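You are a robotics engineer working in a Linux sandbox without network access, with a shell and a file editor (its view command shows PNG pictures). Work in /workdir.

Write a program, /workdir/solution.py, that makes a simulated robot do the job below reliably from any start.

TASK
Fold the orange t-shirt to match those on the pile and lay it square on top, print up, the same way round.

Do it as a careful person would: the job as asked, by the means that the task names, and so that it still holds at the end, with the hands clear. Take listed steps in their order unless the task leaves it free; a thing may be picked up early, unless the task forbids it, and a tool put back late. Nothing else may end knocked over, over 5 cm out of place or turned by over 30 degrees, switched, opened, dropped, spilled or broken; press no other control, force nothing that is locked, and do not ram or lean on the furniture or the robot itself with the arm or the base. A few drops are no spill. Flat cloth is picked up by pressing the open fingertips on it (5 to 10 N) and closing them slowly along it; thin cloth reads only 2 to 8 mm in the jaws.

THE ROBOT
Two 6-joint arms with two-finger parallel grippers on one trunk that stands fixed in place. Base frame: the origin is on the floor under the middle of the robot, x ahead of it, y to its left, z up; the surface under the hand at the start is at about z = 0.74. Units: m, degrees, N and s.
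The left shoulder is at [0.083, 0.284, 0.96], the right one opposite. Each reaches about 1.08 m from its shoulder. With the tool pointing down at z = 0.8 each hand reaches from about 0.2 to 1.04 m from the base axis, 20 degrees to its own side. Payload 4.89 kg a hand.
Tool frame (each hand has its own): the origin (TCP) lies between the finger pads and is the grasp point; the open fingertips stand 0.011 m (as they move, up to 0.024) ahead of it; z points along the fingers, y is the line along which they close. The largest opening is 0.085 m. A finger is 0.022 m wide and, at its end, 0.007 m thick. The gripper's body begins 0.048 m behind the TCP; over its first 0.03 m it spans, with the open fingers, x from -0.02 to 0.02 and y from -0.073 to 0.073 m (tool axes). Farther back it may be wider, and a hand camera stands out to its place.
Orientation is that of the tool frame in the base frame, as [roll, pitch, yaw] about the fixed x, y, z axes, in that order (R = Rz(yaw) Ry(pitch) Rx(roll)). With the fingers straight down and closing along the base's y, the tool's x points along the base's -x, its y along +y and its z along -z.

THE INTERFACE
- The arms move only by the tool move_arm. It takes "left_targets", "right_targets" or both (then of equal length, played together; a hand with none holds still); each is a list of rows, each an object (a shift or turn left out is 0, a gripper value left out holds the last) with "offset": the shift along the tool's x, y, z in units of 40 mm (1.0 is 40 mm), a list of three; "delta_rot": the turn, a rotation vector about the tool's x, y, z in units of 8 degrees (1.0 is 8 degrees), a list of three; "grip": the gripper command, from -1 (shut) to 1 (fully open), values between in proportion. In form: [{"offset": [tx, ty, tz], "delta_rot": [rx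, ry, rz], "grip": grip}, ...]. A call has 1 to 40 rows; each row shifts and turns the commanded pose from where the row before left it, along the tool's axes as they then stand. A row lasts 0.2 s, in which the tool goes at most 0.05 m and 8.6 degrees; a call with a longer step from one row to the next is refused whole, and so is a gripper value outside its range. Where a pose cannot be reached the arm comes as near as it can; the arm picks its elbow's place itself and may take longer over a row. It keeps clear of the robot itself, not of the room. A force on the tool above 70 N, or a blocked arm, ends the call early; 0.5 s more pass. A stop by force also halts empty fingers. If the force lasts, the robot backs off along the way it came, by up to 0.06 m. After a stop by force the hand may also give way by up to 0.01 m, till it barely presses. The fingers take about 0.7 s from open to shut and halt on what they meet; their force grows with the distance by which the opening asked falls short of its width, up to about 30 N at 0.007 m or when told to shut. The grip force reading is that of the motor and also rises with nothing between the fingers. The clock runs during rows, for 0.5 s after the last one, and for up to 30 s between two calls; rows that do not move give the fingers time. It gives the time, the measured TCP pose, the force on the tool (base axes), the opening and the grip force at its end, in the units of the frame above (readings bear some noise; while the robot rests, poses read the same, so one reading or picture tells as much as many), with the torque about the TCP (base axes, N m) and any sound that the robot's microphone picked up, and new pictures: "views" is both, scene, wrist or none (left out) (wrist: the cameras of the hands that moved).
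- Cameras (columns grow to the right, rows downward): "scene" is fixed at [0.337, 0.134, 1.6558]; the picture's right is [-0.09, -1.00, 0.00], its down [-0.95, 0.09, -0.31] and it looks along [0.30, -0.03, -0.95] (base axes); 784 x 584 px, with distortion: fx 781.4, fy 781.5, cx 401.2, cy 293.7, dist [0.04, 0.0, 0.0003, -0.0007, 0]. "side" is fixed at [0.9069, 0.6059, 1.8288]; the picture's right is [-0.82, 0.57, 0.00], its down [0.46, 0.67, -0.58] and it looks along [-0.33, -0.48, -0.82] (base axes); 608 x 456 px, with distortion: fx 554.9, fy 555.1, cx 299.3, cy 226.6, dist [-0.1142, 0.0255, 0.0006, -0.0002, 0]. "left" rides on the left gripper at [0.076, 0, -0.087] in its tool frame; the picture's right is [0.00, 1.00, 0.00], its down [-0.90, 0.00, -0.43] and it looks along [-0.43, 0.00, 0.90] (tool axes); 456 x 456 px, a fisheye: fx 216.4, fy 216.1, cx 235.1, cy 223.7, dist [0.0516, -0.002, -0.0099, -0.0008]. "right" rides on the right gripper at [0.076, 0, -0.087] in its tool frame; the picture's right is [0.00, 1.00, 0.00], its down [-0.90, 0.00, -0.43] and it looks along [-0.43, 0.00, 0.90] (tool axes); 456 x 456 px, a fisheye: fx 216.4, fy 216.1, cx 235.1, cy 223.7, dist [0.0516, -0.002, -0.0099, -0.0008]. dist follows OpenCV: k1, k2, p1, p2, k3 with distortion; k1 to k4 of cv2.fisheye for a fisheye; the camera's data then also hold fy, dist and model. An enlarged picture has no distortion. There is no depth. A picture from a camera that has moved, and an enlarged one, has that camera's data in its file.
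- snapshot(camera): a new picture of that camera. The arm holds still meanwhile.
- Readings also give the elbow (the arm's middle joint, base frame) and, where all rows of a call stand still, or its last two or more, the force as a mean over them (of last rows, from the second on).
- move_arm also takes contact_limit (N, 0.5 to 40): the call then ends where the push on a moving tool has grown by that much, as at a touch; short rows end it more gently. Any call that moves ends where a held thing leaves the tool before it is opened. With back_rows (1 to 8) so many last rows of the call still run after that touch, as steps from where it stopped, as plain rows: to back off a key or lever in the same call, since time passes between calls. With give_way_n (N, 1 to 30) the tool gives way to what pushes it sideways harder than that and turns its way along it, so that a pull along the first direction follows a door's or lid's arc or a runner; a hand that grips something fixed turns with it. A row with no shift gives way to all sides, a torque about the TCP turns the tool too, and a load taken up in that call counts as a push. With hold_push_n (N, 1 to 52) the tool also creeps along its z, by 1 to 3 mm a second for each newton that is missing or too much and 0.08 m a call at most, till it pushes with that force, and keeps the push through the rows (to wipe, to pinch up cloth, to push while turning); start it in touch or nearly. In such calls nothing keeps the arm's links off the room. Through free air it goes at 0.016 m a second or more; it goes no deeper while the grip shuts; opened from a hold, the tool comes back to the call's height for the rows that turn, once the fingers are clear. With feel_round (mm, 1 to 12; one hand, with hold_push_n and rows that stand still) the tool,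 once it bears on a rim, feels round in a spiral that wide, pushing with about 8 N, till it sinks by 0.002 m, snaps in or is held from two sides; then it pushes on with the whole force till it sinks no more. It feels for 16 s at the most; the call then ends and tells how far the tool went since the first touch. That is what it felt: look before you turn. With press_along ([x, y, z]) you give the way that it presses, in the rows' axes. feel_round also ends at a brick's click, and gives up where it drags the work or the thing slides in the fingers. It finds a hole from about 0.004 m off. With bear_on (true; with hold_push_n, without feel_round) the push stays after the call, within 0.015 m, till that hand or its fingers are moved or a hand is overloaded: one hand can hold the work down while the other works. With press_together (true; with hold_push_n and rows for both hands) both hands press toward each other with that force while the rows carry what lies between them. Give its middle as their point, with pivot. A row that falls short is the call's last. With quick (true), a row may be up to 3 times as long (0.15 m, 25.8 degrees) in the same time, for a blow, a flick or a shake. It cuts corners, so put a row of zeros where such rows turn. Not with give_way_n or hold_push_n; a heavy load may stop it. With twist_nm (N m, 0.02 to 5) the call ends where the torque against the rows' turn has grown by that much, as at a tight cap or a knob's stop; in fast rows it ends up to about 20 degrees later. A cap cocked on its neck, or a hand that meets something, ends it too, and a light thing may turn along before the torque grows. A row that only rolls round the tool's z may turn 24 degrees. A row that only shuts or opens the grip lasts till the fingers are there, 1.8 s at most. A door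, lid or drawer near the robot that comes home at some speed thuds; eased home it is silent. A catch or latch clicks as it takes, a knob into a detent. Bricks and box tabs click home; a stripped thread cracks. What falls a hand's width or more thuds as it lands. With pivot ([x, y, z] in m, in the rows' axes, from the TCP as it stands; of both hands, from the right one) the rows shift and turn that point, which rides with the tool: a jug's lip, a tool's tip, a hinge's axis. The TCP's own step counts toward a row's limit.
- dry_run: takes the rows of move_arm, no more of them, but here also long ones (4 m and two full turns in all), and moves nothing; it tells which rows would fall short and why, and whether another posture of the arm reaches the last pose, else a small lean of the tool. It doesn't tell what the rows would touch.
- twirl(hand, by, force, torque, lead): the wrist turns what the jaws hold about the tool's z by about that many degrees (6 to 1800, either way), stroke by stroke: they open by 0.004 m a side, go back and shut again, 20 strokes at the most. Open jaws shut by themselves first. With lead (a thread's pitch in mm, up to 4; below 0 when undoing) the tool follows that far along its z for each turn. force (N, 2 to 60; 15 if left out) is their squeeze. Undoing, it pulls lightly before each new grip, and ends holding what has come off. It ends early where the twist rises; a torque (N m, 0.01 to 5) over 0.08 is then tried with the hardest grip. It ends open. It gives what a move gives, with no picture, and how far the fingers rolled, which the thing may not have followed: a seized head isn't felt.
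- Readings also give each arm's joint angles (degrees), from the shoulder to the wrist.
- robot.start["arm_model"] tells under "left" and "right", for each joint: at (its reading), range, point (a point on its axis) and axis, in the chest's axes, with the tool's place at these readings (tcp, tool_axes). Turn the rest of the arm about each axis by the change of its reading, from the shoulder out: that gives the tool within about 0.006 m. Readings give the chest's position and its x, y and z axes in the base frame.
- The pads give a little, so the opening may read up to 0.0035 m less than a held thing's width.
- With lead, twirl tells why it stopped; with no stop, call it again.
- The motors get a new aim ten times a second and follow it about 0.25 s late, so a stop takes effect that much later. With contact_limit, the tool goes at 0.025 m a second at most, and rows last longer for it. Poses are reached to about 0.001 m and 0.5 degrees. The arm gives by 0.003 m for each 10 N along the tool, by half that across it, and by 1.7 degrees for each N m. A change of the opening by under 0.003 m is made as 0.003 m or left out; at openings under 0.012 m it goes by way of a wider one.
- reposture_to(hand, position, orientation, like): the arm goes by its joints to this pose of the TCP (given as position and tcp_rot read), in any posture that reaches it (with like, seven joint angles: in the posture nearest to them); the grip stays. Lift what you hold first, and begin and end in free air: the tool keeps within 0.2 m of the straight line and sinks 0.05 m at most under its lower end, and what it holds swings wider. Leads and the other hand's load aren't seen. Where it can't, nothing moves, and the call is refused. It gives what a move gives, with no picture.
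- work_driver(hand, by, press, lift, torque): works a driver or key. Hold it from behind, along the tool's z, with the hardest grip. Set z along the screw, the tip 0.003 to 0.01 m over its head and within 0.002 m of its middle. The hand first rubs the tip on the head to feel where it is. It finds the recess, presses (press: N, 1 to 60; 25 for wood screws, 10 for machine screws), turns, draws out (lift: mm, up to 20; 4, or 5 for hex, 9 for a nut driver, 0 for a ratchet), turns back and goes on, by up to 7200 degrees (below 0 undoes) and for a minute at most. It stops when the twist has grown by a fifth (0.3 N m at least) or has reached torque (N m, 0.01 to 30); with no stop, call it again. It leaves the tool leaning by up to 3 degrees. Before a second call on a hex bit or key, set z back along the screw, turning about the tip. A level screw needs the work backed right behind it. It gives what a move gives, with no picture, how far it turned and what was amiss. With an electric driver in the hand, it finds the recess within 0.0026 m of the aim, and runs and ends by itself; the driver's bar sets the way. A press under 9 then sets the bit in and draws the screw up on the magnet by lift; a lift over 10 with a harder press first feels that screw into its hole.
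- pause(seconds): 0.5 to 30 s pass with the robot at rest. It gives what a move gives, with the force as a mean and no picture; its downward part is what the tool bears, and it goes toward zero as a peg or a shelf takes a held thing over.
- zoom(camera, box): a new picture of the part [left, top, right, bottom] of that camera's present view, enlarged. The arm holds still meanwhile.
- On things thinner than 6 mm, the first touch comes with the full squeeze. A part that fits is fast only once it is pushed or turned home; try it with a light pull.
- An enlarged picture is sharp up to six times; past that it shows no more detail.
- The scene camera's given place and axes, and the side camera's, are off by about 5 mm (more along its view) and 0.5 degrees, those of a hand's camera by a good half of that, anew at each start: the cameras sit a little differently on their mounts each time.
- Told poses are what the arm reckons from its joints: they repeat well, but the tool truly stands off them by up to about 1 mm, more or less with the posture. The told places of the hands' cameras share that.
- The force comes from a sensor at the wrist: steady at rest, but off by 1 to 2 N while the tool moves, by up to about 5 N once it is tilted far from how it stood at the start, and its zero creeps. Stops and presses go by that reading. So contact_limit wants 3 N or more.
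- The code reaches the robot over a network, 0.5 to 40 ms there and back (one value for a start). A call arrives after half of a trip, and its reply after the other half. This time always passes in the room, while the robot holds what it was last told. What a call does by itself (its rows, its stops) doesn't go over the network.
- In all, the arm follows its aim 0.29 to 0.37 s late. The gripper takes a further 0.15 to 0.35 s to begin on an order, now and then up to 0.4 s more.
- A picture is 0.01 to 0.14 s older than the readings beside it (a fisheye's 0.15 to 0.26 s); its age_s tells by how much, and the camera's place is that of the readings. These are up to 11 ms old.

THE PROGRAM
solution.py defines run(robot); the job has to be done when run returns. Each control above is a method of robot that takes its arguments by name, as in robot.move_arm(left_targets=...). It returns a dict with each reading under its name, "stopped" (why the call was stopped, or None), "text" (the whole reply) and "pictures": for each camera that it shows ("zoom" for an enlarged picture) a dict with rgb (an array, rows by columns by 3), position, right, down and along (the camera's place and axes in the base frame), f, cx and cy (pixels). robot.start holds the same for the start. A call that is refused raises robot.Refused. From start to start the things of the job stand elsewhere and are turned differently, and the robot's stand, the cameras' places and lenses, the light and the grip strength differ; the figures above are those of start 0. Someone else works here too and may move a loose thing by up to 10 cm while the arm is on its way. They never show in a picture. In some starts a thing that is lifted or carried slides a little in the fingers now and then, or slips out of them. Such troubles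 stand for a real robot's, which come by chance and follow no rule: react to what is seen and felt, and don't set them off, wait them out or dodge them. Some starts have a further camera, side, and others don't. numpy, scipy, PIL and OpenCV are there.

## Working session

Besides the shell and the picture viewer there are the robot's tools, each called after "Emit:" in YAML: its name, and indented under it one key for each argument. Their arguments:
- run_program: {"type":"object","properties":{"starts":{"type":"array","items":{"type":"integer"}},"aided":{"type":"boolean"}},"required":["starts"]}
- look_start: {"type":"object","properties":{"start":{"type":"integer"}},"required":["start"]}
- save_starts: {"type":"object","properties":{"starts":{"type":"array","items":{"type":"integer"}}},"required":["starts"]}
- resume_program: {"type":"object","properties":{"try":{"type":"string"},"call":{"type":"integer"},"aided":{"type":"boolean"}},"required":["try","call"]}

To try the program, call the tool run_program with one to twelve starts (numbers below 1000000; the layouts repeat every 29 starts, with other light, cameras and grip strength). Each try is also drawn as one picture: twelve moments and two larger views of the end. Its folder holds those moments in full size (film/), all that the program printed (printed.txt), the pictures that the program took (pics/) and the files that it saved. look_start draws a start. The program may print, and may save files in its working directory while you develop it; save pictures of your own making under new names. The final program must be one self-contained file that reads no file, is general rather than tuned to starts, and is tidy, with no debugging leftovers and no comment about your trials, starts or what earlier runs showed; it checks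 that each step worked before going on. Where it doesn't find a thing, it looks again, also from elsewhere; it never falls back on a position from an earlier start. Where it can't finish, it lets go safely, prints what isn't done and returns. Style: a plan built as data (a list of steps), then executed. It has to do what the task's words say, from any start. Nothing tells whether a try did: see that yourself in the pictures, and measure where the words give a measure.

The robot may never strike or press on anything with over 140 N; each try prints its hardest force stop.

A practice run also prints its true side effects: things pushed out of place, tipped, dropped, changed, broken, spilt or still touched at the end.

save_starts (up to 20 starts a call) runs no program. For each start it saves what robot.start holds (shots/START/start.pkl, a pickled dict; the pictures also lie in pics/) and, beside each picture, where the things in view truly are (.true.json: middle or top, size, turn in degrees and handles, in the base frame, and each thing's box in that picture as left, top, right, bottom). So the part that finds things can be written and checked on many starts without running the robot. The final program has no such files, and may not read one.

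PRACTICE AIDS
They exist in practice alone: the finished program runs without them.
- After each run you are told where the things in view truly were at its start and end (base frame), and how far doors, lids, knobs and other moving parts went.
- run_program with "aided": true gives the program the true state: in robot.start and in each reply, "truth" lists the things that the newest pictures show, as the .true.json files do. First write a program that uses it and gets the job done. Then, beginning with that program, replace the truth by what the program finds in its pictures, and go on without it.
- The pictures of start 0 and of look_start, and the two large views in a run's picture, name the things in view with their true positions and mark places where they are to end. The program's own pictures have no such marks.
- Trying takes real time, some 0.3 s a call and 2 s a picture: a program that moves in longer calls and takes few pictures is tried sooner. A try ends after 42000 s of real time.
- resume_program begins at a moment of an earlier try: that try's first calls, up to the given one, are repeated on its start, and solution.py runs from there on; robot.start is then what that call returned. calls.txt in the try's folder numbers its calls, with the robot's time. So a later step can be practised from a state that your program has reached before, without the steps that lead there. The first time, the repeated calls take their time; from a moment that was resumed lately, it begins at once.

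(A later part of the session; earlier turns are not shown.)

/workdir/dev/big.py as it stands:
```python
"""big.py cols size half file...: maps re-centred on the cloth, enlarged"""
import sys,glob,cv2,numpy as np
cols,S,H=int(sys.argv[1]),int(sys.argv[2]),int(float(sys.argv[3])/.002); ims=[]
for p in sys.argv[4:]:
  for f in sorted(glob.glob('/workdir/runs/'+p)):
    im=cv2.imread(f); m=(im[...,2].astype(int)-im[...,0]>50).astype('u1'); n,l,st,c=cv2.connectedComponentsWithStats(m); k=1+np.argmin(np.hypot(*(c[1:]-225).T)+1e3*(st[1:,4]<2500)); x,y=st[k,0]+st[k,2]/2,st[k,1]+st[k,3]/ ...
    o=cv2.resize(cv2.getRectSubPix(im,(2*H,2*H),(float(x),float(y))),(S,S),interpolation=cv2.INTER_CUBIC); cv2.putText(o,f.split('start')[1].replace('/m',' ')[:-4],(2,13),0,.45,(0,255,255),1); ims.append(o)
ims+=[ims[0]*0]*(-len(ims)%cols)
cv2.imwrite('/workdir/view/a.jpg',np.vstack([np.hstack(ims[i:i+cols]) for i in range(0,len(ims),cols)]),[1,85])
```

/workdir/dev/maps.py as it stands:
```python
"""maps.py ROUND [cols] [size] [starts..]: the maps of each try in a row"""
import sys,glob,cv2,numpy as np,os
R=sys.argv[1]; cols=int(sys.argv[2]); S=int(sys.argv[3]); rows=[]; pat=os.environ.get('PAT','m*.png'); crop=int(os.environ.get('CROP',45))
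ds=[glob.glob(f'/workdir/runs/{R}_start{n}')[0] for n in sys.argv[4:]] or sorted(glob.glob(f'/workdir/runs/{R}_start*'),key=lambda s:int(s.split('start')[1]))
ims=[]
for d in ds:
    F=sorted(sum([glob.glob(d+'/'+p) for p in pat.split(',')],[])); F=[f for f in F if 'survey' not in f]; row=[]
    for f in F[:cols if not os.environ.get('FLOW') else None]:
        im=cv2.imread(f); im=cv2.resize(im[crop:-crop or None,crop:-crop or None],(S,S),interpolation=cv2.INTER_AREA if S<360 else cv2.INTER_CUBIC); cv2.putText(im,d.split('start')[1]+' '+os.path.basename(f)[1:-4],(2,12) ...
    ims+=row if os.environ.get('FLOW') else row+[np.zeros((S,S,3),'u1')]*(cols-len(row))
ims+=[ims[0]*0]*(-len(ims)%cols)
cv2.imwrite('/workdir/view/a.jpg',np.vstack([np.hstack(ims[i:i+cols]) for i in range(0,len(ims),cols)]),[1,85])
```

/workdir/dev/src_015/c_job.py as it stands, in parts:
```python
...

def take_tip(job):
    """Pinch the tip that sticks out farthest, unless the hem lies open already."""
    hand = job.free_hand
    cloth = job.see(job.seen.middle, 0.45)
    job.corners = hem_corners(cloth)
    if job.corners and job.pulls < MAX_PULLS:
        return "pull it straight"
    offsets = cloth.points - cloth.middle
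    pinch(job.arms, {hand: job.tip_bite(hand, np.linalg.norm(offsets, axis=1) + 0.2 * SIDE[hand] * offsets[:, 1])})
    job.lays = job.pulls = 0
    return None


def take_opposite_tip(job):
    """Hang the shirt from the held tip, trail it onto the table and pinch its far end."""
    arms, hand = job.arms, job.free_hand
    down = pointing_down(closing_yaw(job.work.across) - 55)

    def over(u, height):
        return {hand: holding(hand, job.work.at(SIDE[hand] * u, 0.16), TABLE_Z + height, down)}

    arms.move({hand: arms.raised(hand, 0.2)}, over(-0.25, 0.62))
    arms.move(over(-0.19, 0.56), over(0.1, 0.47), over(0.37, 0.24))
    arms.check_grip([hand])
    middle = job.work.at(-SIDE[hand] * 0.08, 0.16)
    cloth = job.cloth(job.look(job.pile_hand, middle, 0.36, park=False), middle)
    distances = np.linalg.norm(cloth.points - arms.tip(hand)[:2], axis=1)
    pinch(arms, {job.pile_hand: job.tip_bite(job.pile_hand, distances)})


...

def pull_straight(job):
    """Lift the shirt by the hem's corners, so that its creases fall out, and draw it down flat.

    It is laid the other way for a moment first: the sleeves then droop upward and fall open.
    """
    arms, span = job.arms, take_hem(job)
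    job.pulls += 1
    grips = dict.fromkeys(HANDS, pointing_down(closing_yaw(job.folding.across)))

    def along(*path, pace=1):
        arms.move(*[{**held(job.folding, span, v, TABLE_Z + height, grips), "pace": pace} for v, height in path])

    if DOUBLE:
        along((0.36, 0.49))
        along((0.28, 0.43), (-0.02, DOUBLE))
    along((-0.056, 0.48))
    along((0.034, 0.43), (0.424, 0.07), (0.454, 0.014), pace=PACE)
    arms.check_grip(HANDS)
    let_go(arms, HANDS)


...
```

Emit:
run_program:
  starts: [1,2,3,6,7,10,12,15,17,22,25,27]
  aided: true

```text
start 1: the program ran to its end; ended at 165 s after 94 calls; force stops 0; side effects: none; picture: runs/015_start1/film.png
truly, at the start (base frame, m): orange t-shirt middle [0.744, 0.036, 0.766], its own corners (two of the hem, then the upper outer ends) [[0.796, 0.067, 0.746], [0.776, 0.017, 0.742], [0.73, 0.068, 0.741], [0.766, -0.108, 0.747]], the middle of its top edge [0.71, -0.007, 0.742], 20% lying open; folded orange t-shirt middle [0.693, 0.375, 0.792], turned 119.0 degrees; folded orange t-shirt middle [0.692, 0.369, 0.771], turned 120.0 degrees; folded orange t-shirt middle [0.693, 0.377, 0.75], turned 118.0 degrees
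truly, at the end (base frame, m): orange t-shirt middle [0.712, 0.37, 0.817], its own corners (two of the hem, then the upper outer ends) [[0.64, 0.262, 0.808], [0.596, 0.355, 0.809], [0.637, 0.39, 0.823], [0.715, 0.289, 0.812]], the middle of its top edge [0.61, 0.305, 0.805], 28% lying open
The shirt is folded and lies on the pile.

start 2: the program ran to its end; ended at 242 s after 120 calls; force stops 0; side effects: none; picture: runs/015_start2/film.png
truly, at the start (base frame, m): orange t-shirt middle [0.691, -0.075, 0.766], its own corners (two of the hem, then the upper outer ends) [[0.631, -0.078, 0.746], [0.672, -0.043, 0.742], [0.688, -0.11, 0.741], [0.739, 0.063, 0.747]], the middle of its top edge [0.742, -0.053, 0.742], 20% lying open; folded orange t-shirt middle [0.795, -0.507, 0.792], turned -95.0 degrees; folded orange t-shirt middle [0.799, -0.505, 0.771], turned -94.0 degrees; folded orange t-shirt middle [0.793, -0.513, 0.75], turned -97.0 degrees
truly, at the end (base frame, m): orange t-shirt middle [0.636, -0.003, 0.754], its own corners (two of the hem, then the upper outer ends) [[0.715, -0.15, 0.742], [0.523, -0.003, 0.779], [0.596, -0.069, 0.757], [0.647, 0.101, 0.755]], the middle of its top edge [0.513, 0.043, 0.742], 34% lying open
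Couldn't see that the hem lies open: the shirt hasn't come open.
Couldn't fold the hem up: no cloth in the left hand.

start 3: the program ran to its end; ended at 247 s after 133 calls; force stops 0; side effects: none; picture: runs/015_start3/film.png
truly, at the start (base frame, m): orange t-shirt middle [0.732, 0.102, 0.766], its own corners (two of the hem, then the upper outer ends) [[0.684, 0.068, 0.746], [0.699, 0.119, 0.742], [0.749, 0.072, 0.741], [0.699, 0.244, 0.747]], the middle of its top edge [0.763, 0.148, 0.742], 20% lying open; folded orange t-shirt middle [0.652, -0.329, 0.792], turned -102.0 degrees; folded orange t-shirt middle [0.656, -0.333, 0.771], turned -100.0 degrees; folded orange t-shirt middle [0.65, -0.337, 0.75], turned -103.0 degrees
truly, at the end (base frame, m): orange t-shirt middle [0.701, 0.22, 0.745], its own corners (two of the hem, then the upper outer ends) [[0.505, -0.005, 0.748], [0.804, -0.037, 0.744], [0.932, 0.306, 0.741], [0.751, 0.254, 0.75]], the middle of its top edge [0.689, 0.453, 0.742], 74% lying open; folded orange t-shirt middle [0.652, -0.329, 0.792], turned -102.0 degrees; folded orange t-shirt middle [0.656, -0.333, 0.771], turned -100.0 degrees; folded orange t-shirt middle [0.65, -0.337, 0.75], turned -103.0 degrees

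start 6: the program ran to its end; ended at 237 s after 122 calls; force stops 0; side effects: show tee is still touched; picture: runs/015_start6/film.png
truly, at the start (base frame, m): orange t-shirt middle [0.735, -0.163, 0.766], its own corners (two of the hem, then the upper outer ends) [[0.789, -0.138, 0.746], [0.765, -0.186, 0.742], [0.724, -0.13, 0.741], [0.743, -0.309, 0.747]], the middle of its top edge [0.696, -0.203, 0.742], 21% lying open; folded orange t-shirt middle [0.69, 0.235, 0.792], turned 64.0 degrees; folded orange t-shirt middle [0.685, 0.23, 0.771], turned 65.0 degrees; folded orange t-shirt middle [0.692, 0.232, 0.75], turned 62.0 degrees
truly, at the end (base frame, m): orange t-shirt middle [0.77, -0.428, 0.795], its own corners (two of the hem, then the upper outer ends) [[0.722, -0.445, 0.768], [0.803, -0.574, 0.976], [0.771, -0.391, 0.764], [0.698, -0.243, 0.741]], the middle of its top edge [0.75, -0.41, 0.746], 23% lying open
Couldn't take a tip: no cloth in the right hand.
Couldn't see that the hem lies open: the shirt hasn't come open.

start 7: the program ran to its end; ended at 201 s after 118 calls; force stops 0; side effects: none; picture: runs/015_start7/film.png
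truly, at the start (base frame, m): orange t-shirt middle [0.776, 0.001, 0.766], its own corners (two of the hem, then the upper outer ends) [[0.731, -0.039, 0.746], [0.741, 0.014, 0.742], [0.796, -0.028, 0.741], [0.728, 0.139, 0.747]], the middle of its top edge [0.802, 0.05, 0.742], 20% lying open; folded orange t-shirt middle [0.778, -0.434, 0.792], turned -117.0 degrees; folded orange t-shirt middle [0.784, -0.429, 0.771], turned -115.0 degrees; folded orange t-shirt middle [0.776, -0.431, 0.75], turned -118.0 degrees
truly, at the end (base frame, m): orange t-shirt middle [0.767, -0.408, 0.816], its own corners (two of the hem, then the upper outer ends) [[0.917, -0.441, 0.799], [0.864, -0.536, 0.801], [0.756, -0.466, 0.814], [0.795, -0.342, 0.822]], the middle of its top edge [0.855, -0.448, 0.821], 29% lying open
The shirt is folded and lies on the pile.

start 10: the program ran to its end; ended at 168 s after 95 calls; force stops 0; side effects: none; picture: runs/015_start10/film.png
truly, at the start (base frame, m): orange t-shirt middle [0.749, 0.018, 0.766], its own corners (two of the hem, then the upper outer ends) [[0.69, 0.017, 0.746], [0.732, 0.05, 0.742], [0.746, -0.017, 0.741], [0.802, 0.154, 0.747]], the middle of its top edge [0.801, 0.039, 0.742], 20% lying open; folded orange t-shirt middle [0.78, -0.391, 0.792], turned -81.0 degrees; folded orange t-shirt middle [0.786, -0.38, 0.771], turned -80.0 degrees; folded orange t-shirt middle [0.782, -0.387, 0.75], turned -83.0 degrees
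truly, at the end (base frame, m): orange t-shirt middle [0.77, -0.396, 0.817], its own corners (two of the hem, then the upper outer ends) [[0.896, -0.313, 0.798], [0.909, -0.449, 0.81], [0.77, -0.456, 0.829], [0.757, -0.345, 0.822]], the middle of its top edge [0.879, -0.385, 0.818], 27% lying open
The shirt is folded and lies on the pile.

start 12: the program ran to its end; ended at 158 s after 88 calls; force stops 0; side effects: none; picture: runs/015_start12/film.png
truly, at the start (base frame, m): orange t-shirt middle [0.555, 0.023, 0.766], its own corners (two of the hem, then the upper outer ends) [[0.495, 0.025, 0.746], [0.539, 0.056, 0.742], [0.55, -0.012, 0.741], [0.614, 0.156, 0.747]], the middle of its top edge [0.607, 0.041, 0.742], 20% lying open; folded orange t-shirt middle [0.605, -0.363, 0.792], turned -59.0 degrees; folded orange t-shirt middle [0.606, -0.357, 0.771], turned -58.0 degrees; folded orange t-shirt middle [0.605, -0.365, 0.75], turned -60.0 degrees
truly, at the end (base frame, m): orange t-shirt middle [0.594, -0.363, 0.816], its own corners (two of the hem, then the upper outer ends) [[0.667, -0.255, 0.814], [0.723, -0.339, 0.81], [0.644, -0.428, 0.816], [0.562, -0.278, 0.819]], the middle of its top edge [0.705, -0.31, 0.812], 28% lying open; folded orange t-shirt middle [0.605, -0.363, 0.792], turned -59.0 degrees; folded orange t-shirt middle [0.606, -0.357, 0.771], turned -58.0 degrees
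The shirt is folded and lies on the pile.

start 15: the program ran to its end; ended at 237 s after 127 calls; force stops 0; side effects: none; picture: runs/015_start15/film.png
truly, at the start (base frame, m): orange t-shirt middle [0.747, 0.092, 0.766], its own corners (two of the hem, then the upper outer ends) [[0.689, 0.077, 0.746], [0.721, 0.12, 0.742], [0.752, 0.058, 0.741], [0.765, 0.237, 0.747]], the middle of its top edge [0.792, 0.125, 0.742], 20% lying open; folded orange t-shirt middle [0.739, -0.34, 0.792], turned -104.0 degrees; folded orange t-shirt middle [0.744, -0.344, 0.771], turned -103.0 degrees; folded orange t-shirt middle [0.737, -0.346, 0.75], turned -106.0 degrees
truly, at the end (base frame, m): orange t-shirt middle [0.713, -0.001, 0.763], its own corners (two of the hem, then the upper outer ends) [[0.824, -0.043, 0.742], [0.777, 0.237, 0.742], [0.734, -0.065, 0.778], [0.644, -0.055, 0.79]], the middle of its top edge [0.694, -0.112, 0.773], 28% lying open; folded orange t-shirt middle [0.739, -0.34, 0.792], turned -104.0 degrees; folded orange t-shirt middle [0.744, -0.344, 0.771], turned -103.0 degrees; folded orange t-shirt middle [0.737, -0.346, 0.75], turned -106.0 degrees
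Couldn't lay it out: stopped in row 4 (right hand): the held thing left the tool; the commanded pose is now the measured one.
Couldn't see that the hem lies open: the shirt isn't to be seen.

start 17: the program ran to its end; ended at 159 s after 94 calls; force stops 0; side effects: none; picture: runs/015_start17/film.png
truly, at the start (base frame, m): orange t-shirt middle [0.568, -0.011, 0.766], its own corners (two of the hem, then the upper outer ends) [[0.509, -0.018, 0.746], [0.547, 0.02, 0.742], [0.569, -0.046, 0.741], [0.607, 0.13, 0.747]], the middle of its top edge [0.617, 0.015, 0.742], 20% lying open; folded orange t-shirt middle [0.511, -0.285, 0.792], turned -77.0 degrees; folded orange t-shirt middle [0.517, -0.274, 0.771], turned -76.0 degrees; folded orange t-shirt middle [0.513, -0.281, 0.75], turned -79.0 degrees
truly, at the end (base frame, m): orange t-shirt middle [0.508, -0.287, 0.816], its own corners (two of the hem, then the upper outer ends) [[0.595, -0.207, 0.815], [0.634, -0.323, 0.808], [0.558, -0.369, 0.826], [0.519, -0.155, 0.763]], the middle of its top edge [0.626, -0.267, 0.805], 29% lying open; folded orange t-shirt middle [0.511, -0.285, 0.792], turned -77.0 degrees
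The shirt is folded and lies on the pile.

start 22: the program ran to its end; ended at 242 s after 133 calls; force stops 0; side effects: none; picture: runs/015_start22/film.png
truly, at the start (base frame, m): orange t-shirt middle [0.744, -0.046, 0.766], its own corners (two of the hem, then the upper outer ends) [[0.8, -0.025, 0.746], [0.771, -0.071, 0.742], [0.735, -0.012, 0.741], [0.739, -0.192, 0.747]], the middle of its top edge [0.702, -0.082, 0.742], 21% lying open; folded orange t-shirt middle [0.72, 0.418, 0.792], turned 113.0 degrees; folded orange t-shirt middle [0.717, 0.412, 0.771], turned 114.0 degrees
truly, at the end (base frame, m): orange t-shirt middle [0.669, -0.065, 0.747], its own corners (two of the hem, then the upper outer ends) [[0.572, -0.038, 0.752], [0.762, 0.185, 0.744], [0.483, 0.072, 0.741], [0.737, -0.329, 0.747]], the middle of its top edge [0.557, -0.167, 0.742], 59% lying open; folded orange t-shirt middle [0.72, 0.418, 0.792], turned 113.0 degrees; folded orange t-shirt middle [0.717, 0.412, 0.771], turned 114.0 degrees; folded orange t-shirt middle [0.719, 0.419, 0.75], turned 111.0 degrees

start 25: the program ran to its end; ended at 252 s after 138 calls; force stops 0; side effects: show tee is still touched; picture: runs/015_start25/film.png
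truly, at the start (base frame, m): orange t-shirt middle [0.738, 0.009, 0.766], its own corners (two of the hem, then the upper outer ends) [[0.68, -0.005, 0.746], [0.714, 0.037, 0.742], [0.743, -0.025, 0.741], [0.76, 0.154, 0.747]], the middle of its top edge [0.784, 0.041, 0.742], 20% lying open; folded orange t-shirt middle [0.761, -0.403, 0.792], turned -99.0 degrees; folded orange t-shirt middle [0.766, -0.405, 0.771], turned -98.0 degrees; folded orange t-shirt middle [0.76, -0.412, 0.75], turned -101.0 degrees
truly, at the end (base frame, m): orange t-shirt middle [0.698, 0.307, 0.784], its own corners (two of the hem, then the upper outer ends) [[0.703, 0.45, 0.972], [0.713, 0.276, 0.795], [0.686, 0.104, 0.741], [0.691, 0.366, 0.741]], the middle of its top edge [0.608, 0.193, 0.742], 26% lying open
Couldn't see that the hem lies open: the shirt hasn't come open.

start 27: the program ran to its end; ended at 243 s after 132 calls; force stops 0; side effects: none; picture: runs/015_start27/film.png
truly, at the start (base frame, m): orange t-shirt middle [0.392, -0.023, 0.766], its own corners (two of the hem, then the upper outer ends) [[0.35, -0.066, 0.746], [0.356, -0.012, 0.742], [0.414, -0.049, 0.741], [0.331, 0.111, 0.747]], the middle of its top edge [0.413, 0.029, 0.742], 20% lying open; folded orange t-shirt middle [0.406, -0.336, 0.792], turned -99.0 degrees; folded orange t-shirt middle [0.411, -0.339, 0.771], turned -98.0 degrees; folded orange t-shirt middle [0.404, -0.346, 0.75], turned -101.0 degrees
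truly, at the end (base frame, m): orange t-shirt middle [0.533, 0.115, 0.747], its own corners (two of the hem, then the upper outer ends) [[0.65, 0.053, 0.758], [0.4, -0.151, 0.753], [0.7, -0.038, 0.748], [0.502, 0.399, 0.755]], the middle of its top edge [0.655, 0.236, 0.742], 58% lying open; folded orange t-shirt middle [0.406, -0.336, 0.792], turned -99.0 degrees; folded orange t-shirt middle [0.411, -0.339, 0.771], turned -98.0 degrees; folded orange t-shirt middle [0.404, -0.346, 0.75], turned -101.0 degrees
```

```bash
cd /workdir; python3 dev/fin.py 015 5 340 1 7 10 12 17; cp view/a.jpg view/b.jpg; PAT='m*check_flat.png,m*fold_second*.png,m*even*.png,m*fold_hem.png,m*bundle.png,m999*' python3 dev/maps.py 015 7 250 1 2 7 10 12 17; for n in 1 2 7 10 12 17; do echo == $n; grep -h "bundle \[\|stack rise\|pushed\|excess\|SETBACK\|leant" runs/015_start$n/log.txt | cut -c1-190; done
```

```text
== 1
     excess [-0.021, -0.014, -0.008, -0.003, 0.002, 0.005, 0.008, 0.011] [-0.006, -0.007, -0.007, -0.006, -0.005, -0.004, -0.001, -0.002]
     bundle [0.114, -0.101, -0.001, 0.233]
     stack rise 0.034 gear [-0.009, -0.007] turn 2.0 out [0.005, 0.016, 0.001, 0.014]
== 2
SETBACK see_hem the shirt hasn't come open take a tip
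     excess [-0.003, -0.0, -0.0, -0.006, 0.004, 0.013, 0.019, 0.002] [-0.013, -0.001, 0.009, 0.014, 0.012, 0.006, 0.001, -0.006]
SETBACK fold_hem no cloth in the left hand None
== 7
     excess [-0.005, -0.009, -0.01, -0.012, -0.015, 0.009, 0.002, 0.001] [-0.024, -0.018, -0.015, -0.011, -0.01, -0.011, -0.009, -0.008]
     pushed [-0.107, 0.054] [-0.107, 0.056] -0.5
     bundle [0.111, -0.101, -0.023, 0.192]
     stack rise 0.032 gear [0.004, 0.015] turn 1.5 out [0.008, 0.002, 0.022, 0.003]
     pushed [0.107, -0.056] [0.102, -0.044] 1.5
     stack rise 0.032 gear [0.002, 0.018] turn 2.0 out [0.007, 0.003, 0.017, 0.007]
== 10
     excess [-0.003, -0.002, -0.001, 0.0, -0.001, 0.006, -0.003, -0.0] [-0.023, -0.018, -0.016, -0.013, -0.01, -0.009, -0.004, 0.002]
     bundle [0.109, -0.105, -0.019, 0.199]
     stack rise 0.026 gear [-0.013, 0.008] turn -1.0 out [-0.004, 0.025, 0.009, 0.004]
== 12
     excess [-0.006, -0.006, -0.005, -0.008, -0.01, 0.007, 0.011, -0.007] [-0.026, -0.023, -0.015, -0.01, -0.014, -0.01, -0.009, -0.013]
     bundle [0.115, -0.1, -0.016, 0.228]
     stack rise 0.024 gear [-0.007, -0.006] turn -2.0 out [0.022, 0.008, 0.013, 0.008]
== 17
     excess [-0.002, -0.003, -0.002, -0.003, -0.008, 0.005, 0.012, -0.002] [-0.027, -0.021, -0.012, -0.006, -0.003, -0.002, 0.004, 0.007]
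     bundle [0.121, -0.109, -0.009, 0.236]
     stack rise 0.032 gear [-0.012, -0.019] turn -1.5 out [0.003, 0.018, 0.013, 0.0]
```

View /workdir/view/a.jpg

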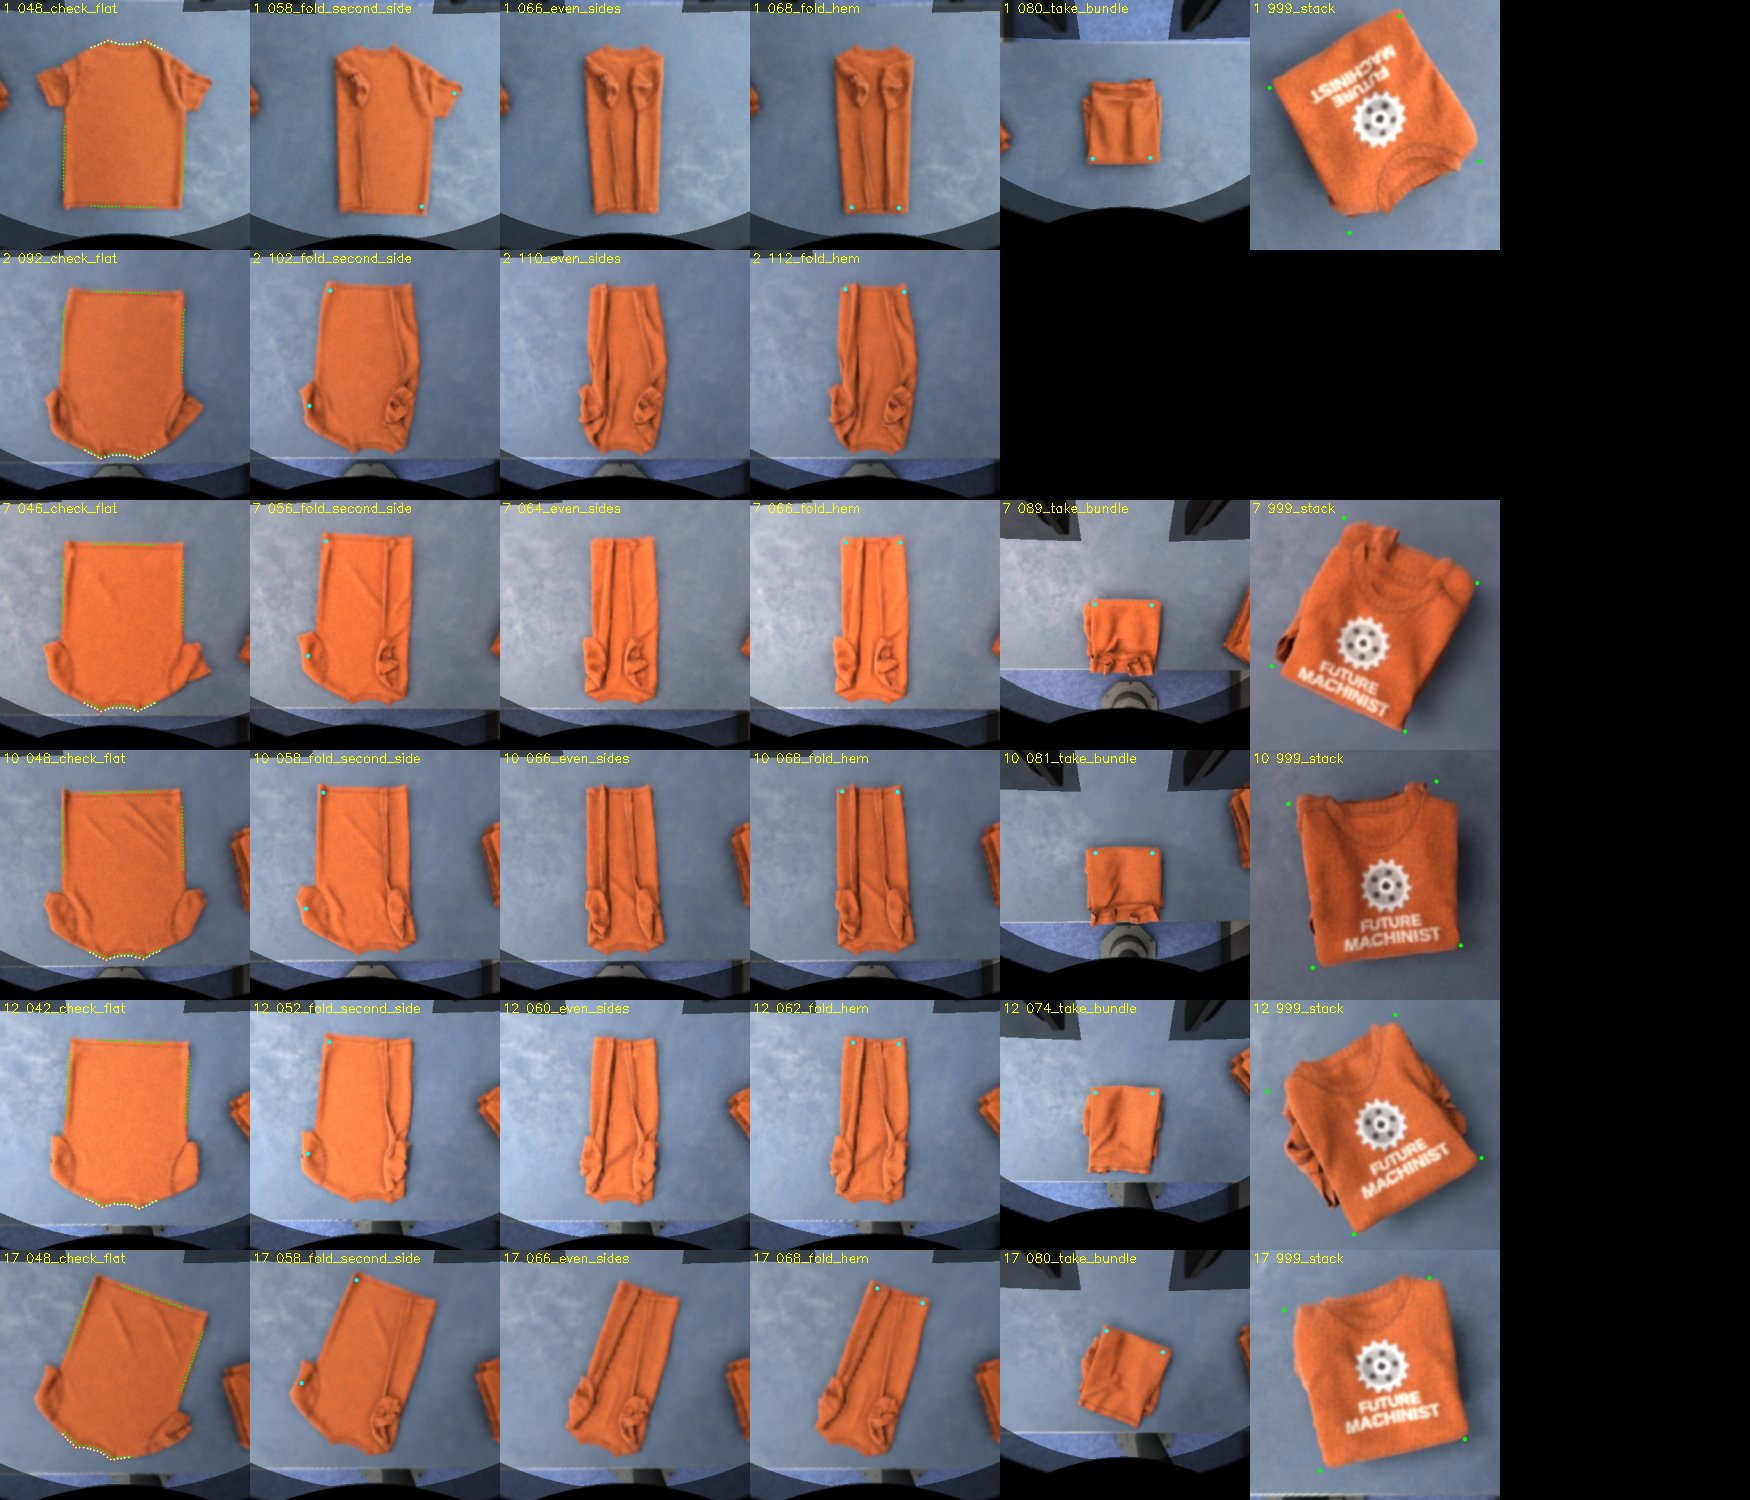

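View /workdir/view/b.jpg

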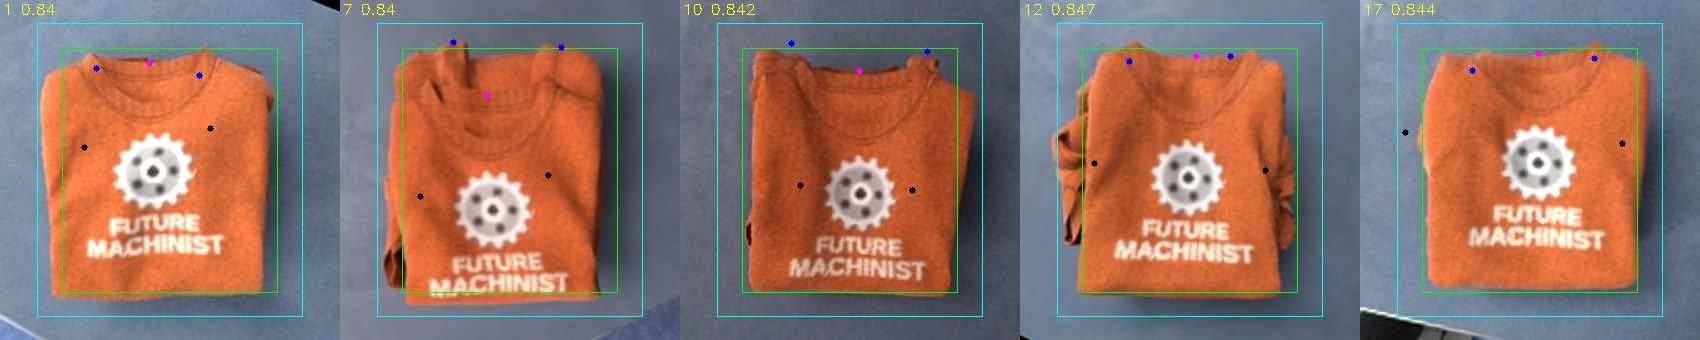

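```bash
cd /workdir; PAT='m*see_hem.png,m*check_flat.png,m*take_tip.png' FLOW=1 python3 dev/maps.py 015 11 175 2 3 6 15 22 25 27; for n in 2 3 6 15 22 25 27; do echo == $n $(grep -h "^==\|^SETBACK" runs/015_start$n/log.txt | sed 's/== //;s/take_opposite_tip/opp/;s/pull_straight/pull/;s/check_flat/chk/;s/lay_out/lay/;s/see_hem/see/;s/take_tip/tip/' | cut -c1-50); done
```

```text
== 2 survey tip opp lay see lay see SETBACK see the shirt hasn't come open take a tip tip opp lay see lay see pull chk fold_first_side fold_second_side even_sides fold_hem SETBACK fold_hem no cloth in the left hand None find_shirt
== 3 survey tip opp lay see pull chk mess tip opp lay see lay see pull chk mess tip opp lay see
== 6 survey tip opp lay see lay see pull chk mess tip SETBACK tip no cloth in the right hand None find_shirt tip opp lay see lay see SETBACK see the shirt hasn't come open take a tip tip opp lay
== 15 survey tip opp lay see pull chk mess tip opp lay see lay SETBACK lay stopped in row 4 (right hand): the hel find_shirt tip opp lay see lay see SETBACK see the shirt isn't to be seen None find_shirt
== 22 survey tip opp lay see pull chk mess tip opp lay see lay see pull chk mess tip opp lay see
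== 25 survey tip opp lay see lay see SETBACK see the shirt hasn't come open take a tip tip pull chk mess tip opp lay see lay see pull chk mess tip opp lay
== 27 survey tip opp lay see pull chk mess tip opp lay see lay see pull chk mess tip opp lay see
```

View /workdir/view/a.jpg

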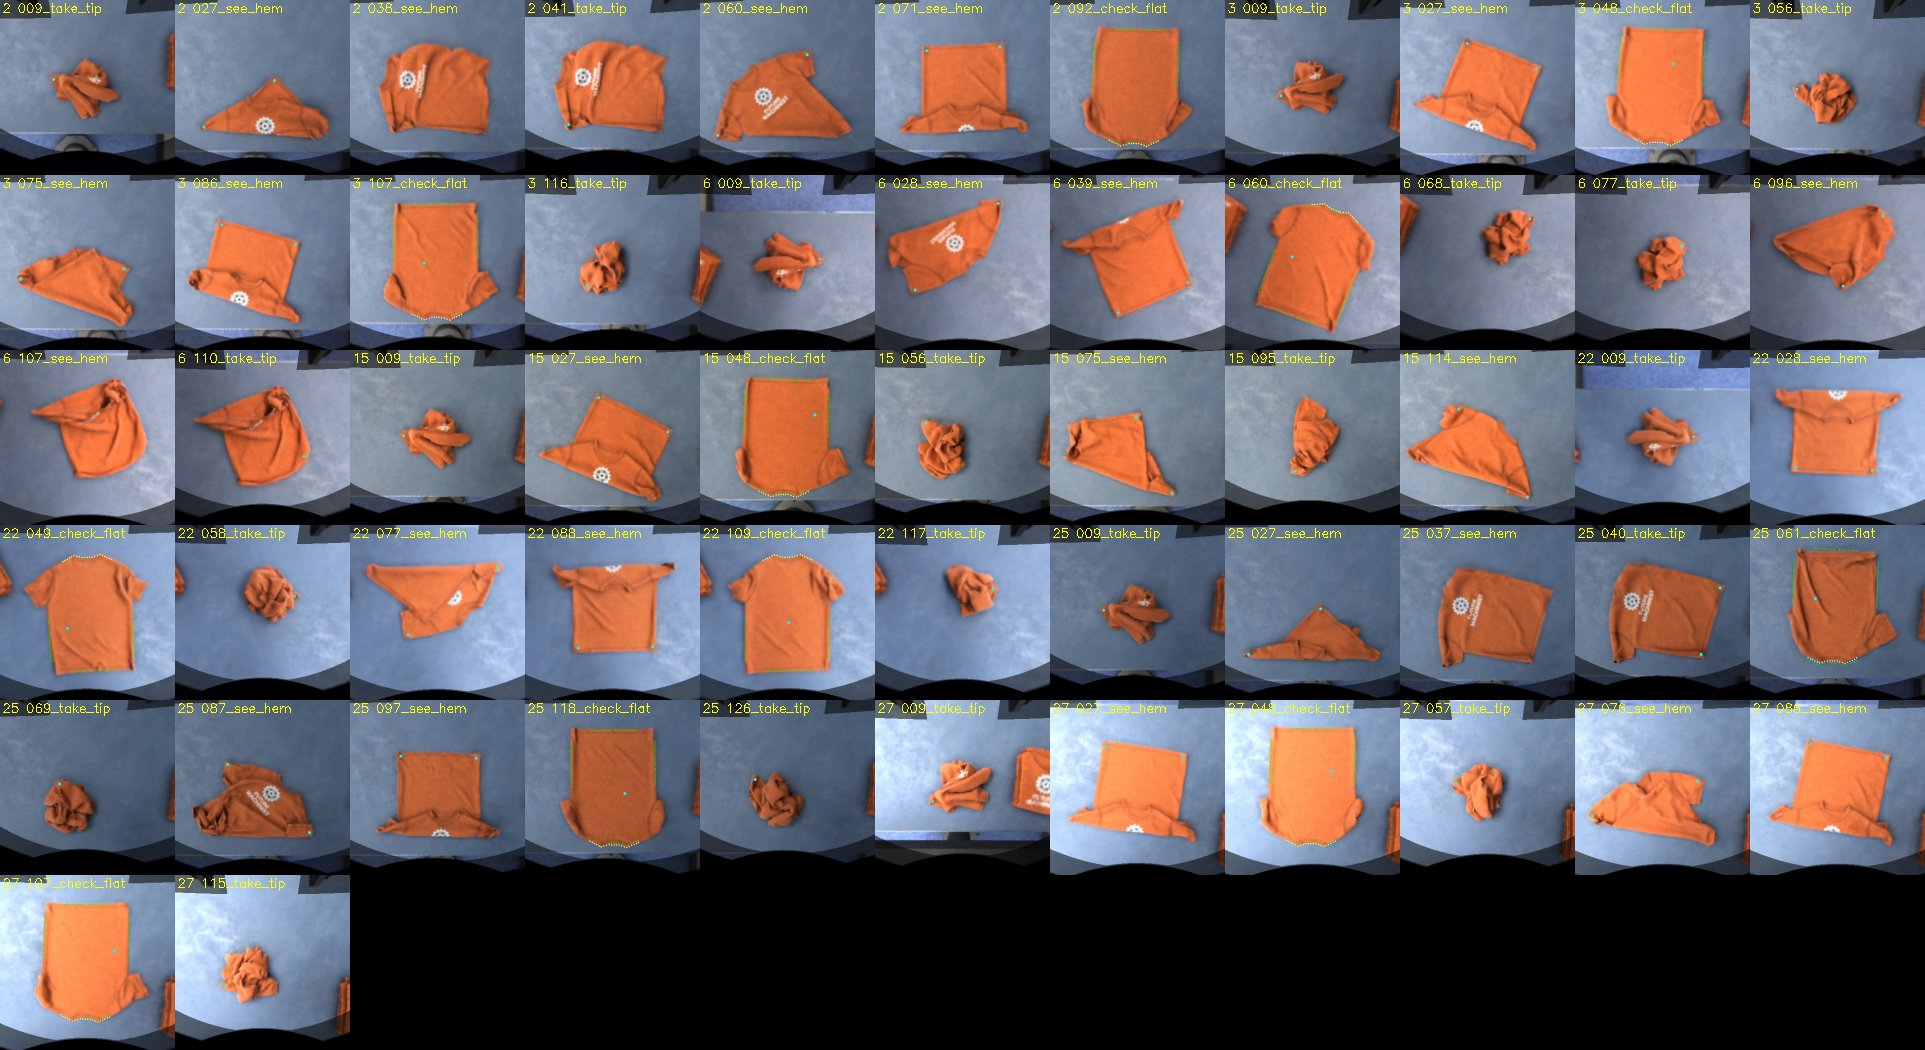

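```bash
cd /workdir; python3 dev/big.py 6 320 .3 '015_start*/m*check_flat.png'; cp view/a.jpg view/b.jpg; for f in runs/015_start*/log.txt; do python3 - $f <<'E'
import sys,re,numpy as np
L=open(sys.argv[1]).read()
for m in re.finditer(r'== check_flat\n(?:.*\n)*? +tee (\[\[.*\]\]) (\[.*?\]) (\S+)\n(?:.*\n)*? +shirt (\[.*\]) (\S+)',L):
    T=np.array(eval(m[1])); o=np.array(eval(m[4])); a=np.radians(float(m[5])); al=np.array([np.cos(a),np.sin(a)]); ac=np.array([-al[1],al[0]])*np.sign(al[0])
    print(sys.argv[1][9:-8],re.search(r"'DOUBLE': [\d.]+|$",L)[0],[(round((t[:2]-o)@ac,3).item(),round((t[:2]-o)@al,3).item(),round(t[2]-.74,3).item()) for t in T[2:]],m[3])
E
done; ls runs/015_start3/pics | grep png | sed -n 18,50p | tr '\n' ' '; ls -d runs/015_*/pics/000_side.png
```

```text
start1  [(0.243, 0.102, 0.007), (-0.244, 0.105, 0.005)] 0.766
start10 'DOUBLE': 0.28 [(-0.182, 0.154, 0.001), (0.171, 0.143, 0.005)] 0.763
start12 'DOUBLE': 0 [(-0.185, 0.137, 0.006), (0.165, 0.133, 0.004)] 0.769
start15 'DOUBLE': 0.15 [(-0.261, 0.106, 0.006), (0.172, 0.16, 0.001)] 0.78
start17  [(-0.225, 0.158, 0.001), (0.169, 0.114, 0.007)] 0.77
start2 'DOUBLE': 0.05 [(-0.23, 0.146, 0.009), (0.161, 0.134, 0.005)] 0.773
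start22 'DOUBLE': 0.15 [(0.257, 0.118, 0.001), (-0.218, 0.145, 0.001)] 0.761
start22 'DOUBLE': 0.15 [(0.226, 0.137, 0.001), (-0.225, 0.15, 0.001)] 0.777
start25 'DOUBLE': 0.25 [(-0.25, 0.12, 0.006), (0.165, 0.177, 0.001)] 0.775
start25 'DOUBLE': 0.25 [(-0.156, 0.136, 0.001), (0.18, 0.174, 0.001)] 0.776
start27 'DOUBLE': 0.1 [(-0.209, 0.158, 0.001), (0.165, 0.136, 0.001)] 0.779
start27 'DOUBLE': 0.1 [(-0.242, 0.118, 0.009), (0.181, 0.15, 0.001)] 0.783
start3 'DOUBLE': 0.15 [(-0.241, 0.101, 0.004), (0.162, 0.125, 0.004)] 0.766
start3 'DOUBLE': 0.15 [(-0.247, 0.11, 0.009), (0.185, 0.101, 0.001)] 0.768
start6 'DOUBLE': 0.05 [(0.183, 0.129, 0.001), (-0.145, 0.125, 0.001)] 0.768
start7  [(-0.242, 0.119, 0.001), (0.167, 0.132, 0.001)] 0.768
021_scene.png 022_scene.png 023_scene.png 024_scene.png 025_scene.png 026_scene.png 027_scene.png 028_scene.png 029_left.png 031_left.png 031_right.png 031_scene.png 032_side.png 033_left.png 033_right.png 033_scene.png 034_side.png 035_left.png 035_right.png 035_scene.png 036_side.png 037_left.png 037_right.png 037_scene.png 038_side.png 039_left.png 039_right.png 039_scene.png 040_side.png 041_left.png 041_right.png 041_scene.png 042_side.png runs/015_start1/pics/000_side.png
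runs/015_start10/pics/000_side.png
runs/015_start12/pics/000_side.png
runs/015_start15/pics/000_side.png
runs/015_start17/pics/000_side.png
runs/015_start2/pics/000_side.png
runs/015_start22/pics/000_side.png
runs/015_start25/pics/000_side.png
runs/015_start27/pics/000_side.png
runs/015_start3/pics/000_side.png
runs/015_start6/pics/000_side.png
runs/015_start7/pics/000_side.png
```

View /workdir/view/b.jpg

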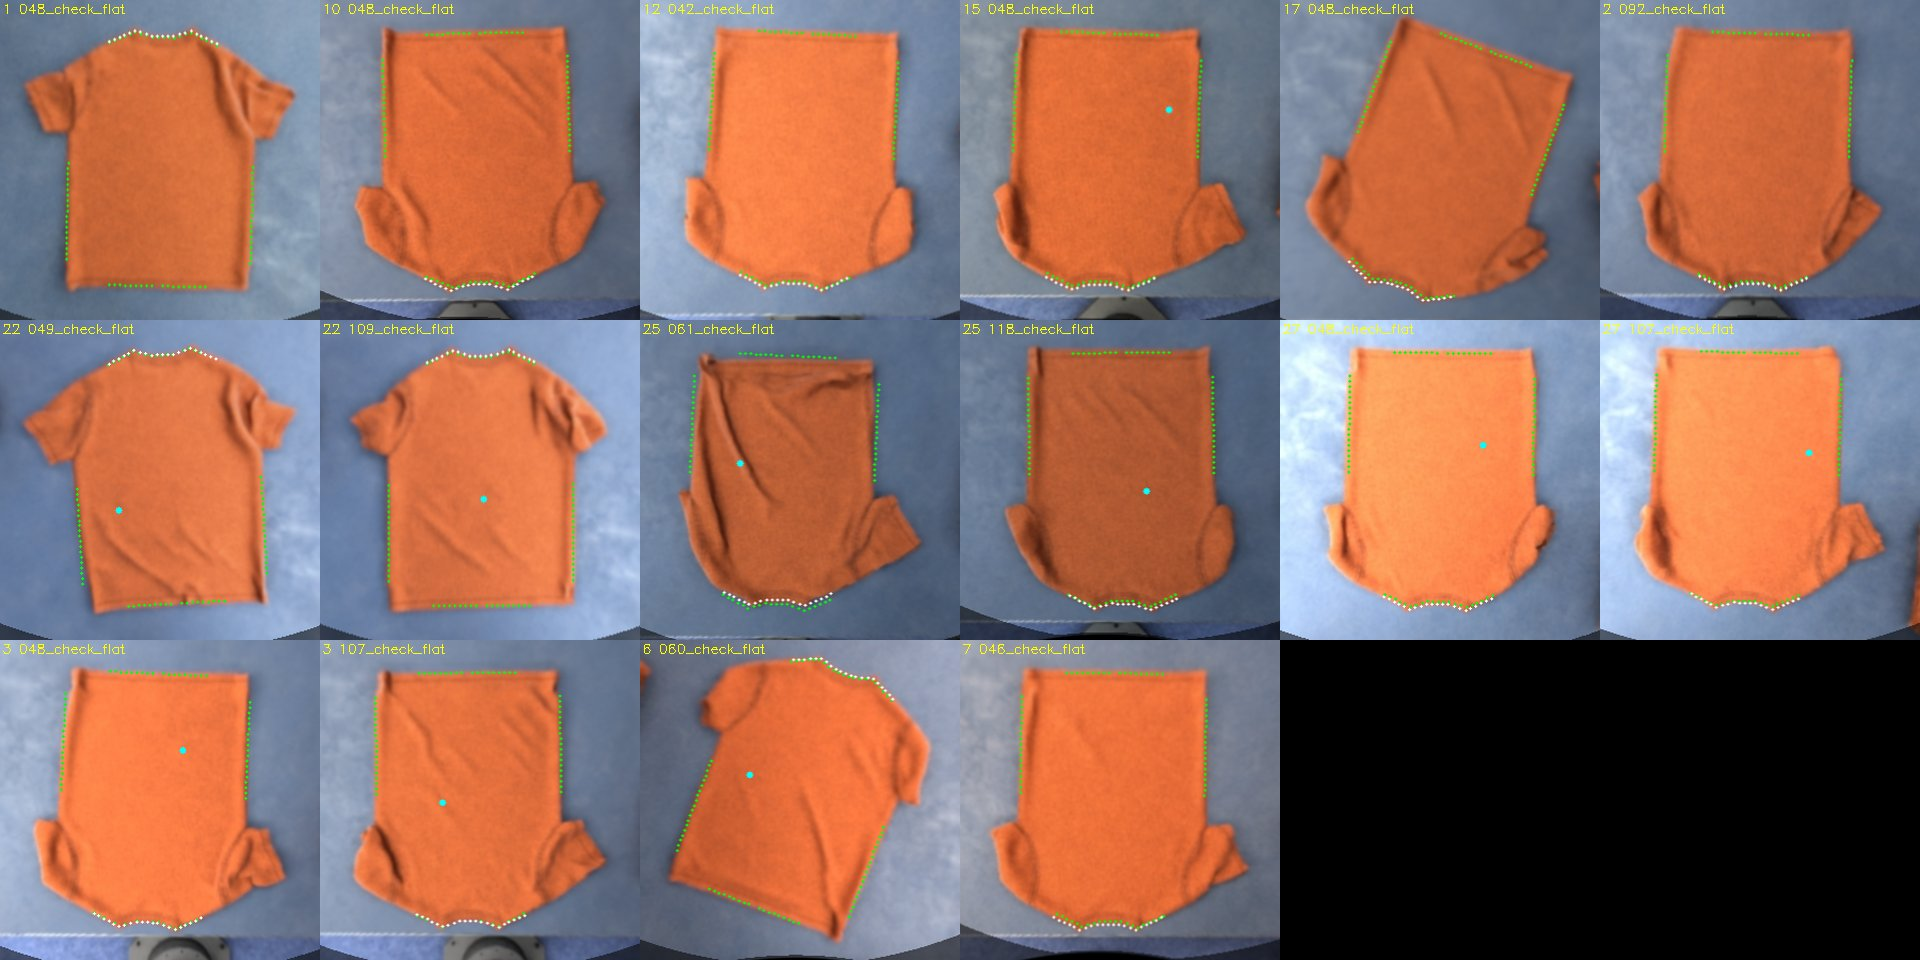

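```bash
cd /workdir; python3 - <<'E'
import cv2,numpy as np,glob
rows=[]
for n in (3,27,1):
    F=sorted(glob.glob(f'runs/015_start{n}/pics/*_side.png'))[3:8]
    rows.append(np.hstack([cv2.resize(cv2.imread(f)[20:436,80:528],(390,362)) for f in F]))
cv2.imwrite('view/a.jpg',np.vstack(rows),[1,88])
E
grep -A25 "== pull_straight" runs/015_start3/log.txt | grep -v "snapshot\|true" | head -18 | cut -c1-170; grep -B8 "isn't to be seen" runs/015_start15/log.txt | cut -c1-170
```

```text
== pull_straight
     bites {'left': ([0.916, 0.23], -20), 'right': ([0.811, -0.055], -20)}
#28 [1596] t=55.9 n=7 L [0.916, 0.231, 0.872] F[-1.0, 1.0, 0.0] w35.6/0 R [0.813, -0.056, 0.873] F[-0.0, 0.0, 0.0] w34.8/0 
#30 [1691] t=59.0 n=5 L [0.916, 0.23, 0.766] F[-1.0, -1.0, 6.0] w12.0/2 R [0.811, -0.053, 0.767] F[0.0, 2.0, 7.0] w13.5/2 
#32 [1804] t=61.0 n=2 L [0.915, 0.229, 0.766] F[-1.0, -1.0, 3.0] w4.4/24 R [0.811, -0.054, 0.767] F[0.0, 2.0, 5.0] w3.6/24 
#34 [1978] t=65.0 n=11 L [0.834, 0.26, 1.254] F[-0.0, -1.0, -0.0] w4.4/24 R [0.83, -0.043, 1.251] F[-0.0, 0.0, -2.0] w3.1/24 
#36 [2081] t=68.2 n=12 L [0.461, 0.259, 0.914] F[0.0, 0.0, -0.0] w4.4/24 R [0.46, -0.039, 0.914] F[-0.0, 1.0, -0.0] w3.1/24 
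#38 [2157] t=70.4 n=7 L [0.424, 0.26, 1.244] F[-1.0, 0.0, -0.0] w4.4/24 R [0.424, -0.039, 1.244] F[-1.0, 1.0, 0.0] w3.1/24 
#40 [2247] t=73.1 n=9 L [0.709, 0.258, 1.014] F[-1.0, -1.0, -0.0] w4.4/24 R [0.708, -0.04, 1.014] F[-1.0, 0.0, -0.0] w3.1/24 
#42 [2339] t=75.5 n=8 L [0.935, 0.258, 0.779] F[-0.0, 1.0, -0.0] w4.4/24 R [0.93, -0.04, 0.778] F[-0.0, 1.0, -0.0] w3.1/24 
#44 [2373] t=77.1 n=1 L [0.934, 0.258, 0.778] F[0.0, 1.0, 0.0] w40.3/0 R [0.93, -0.041, 0.777] F[-1.0, -0.0, -0.0] w40.3/0 
#46 [2384] t=78.3 n=2 L [0.935, 0.259, 0.868] F[-0.0, 0.0, -1.0] w40.3/0 R [0.925, -0.043, 0.867] F[0.0, -1.0, -1.0] w40.3/0 
== check_flat
#47 [2391] t=81.1 n=9 L [0.765, 0.12, 1.176] F[-0.0, -0.0, -1.0] w85.3/0 R [0.45, -0.52, 1.15] F[-0.0, 0.0, -0.0] w85.3/0 
     tee [[0.952, 0.266, 0.751], [0.945, -0.052, 0.742], [0.563, -0.116, 0.744], [0.606, 0.285, 0.744]] [0.478, 0.131, 0.742] 0.766
     area 0.1685 print 0.0000 [0.714, 0.114]
     fit [0.48, 0.11] 0 -> [0.474, 0.129] -2.6 misfit 0.0026
     misfit 0.0014 n=22
#121 [5445] t=227.0 n=10 L [1.013, 0.284, 1.044] F[-2.0, -3.0, -1.0] w2.9/28 R [0.746, -0.116, 1.05] F[1.0, 2.0, 0.0] w2.9/29 
#122 [5481] t=228.4 n=9 L [1.048, 0.376, 0.927] F[-18.0, -18.0, -1.0] w3.2/28 R [0.666, -0.038, 0.921] F[18.0, 18.0, 1.0] w4.0/28 
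#123 [5528] t=231.2 n=1 L [1.048, 0.376, 0.927] F[-1.0, -0.0, -0.0] w40.0/0 R [0.666, -0.039, 0.92] F[0.0, -0.0, 0.0] w40.3/0 
#124 [5533] t=233.2 n=2 L [1.021, 0.405, 1.008] F[-1.0, -0.0, -0.0] w40.0/0 R [0.648, -0.047, 1.007] F[-0.0, -0.0, 0.0] w40.3/0 
== see_hem
#125 [5539] t=235.5 n=8 L [0.996, 0.416, 1.01] F[-0.0, -0.0, -1.0] w85.0/0 R [0.602, -0.107, 1.018] F[-0.0, -1.0, 0.0] w85.0/0 
#126 snapshot {'camera': 'left'}
     tee [[0.824, -0.043, 0.742], [0.777, 0.237, 0.742], [0.734, -0.065, 0.778], [0.644, -0.055, 0.79]] [0.694, -0.112, 0.773] 0.829
SETBACK see_hem the shirt isn't to be seen None
```

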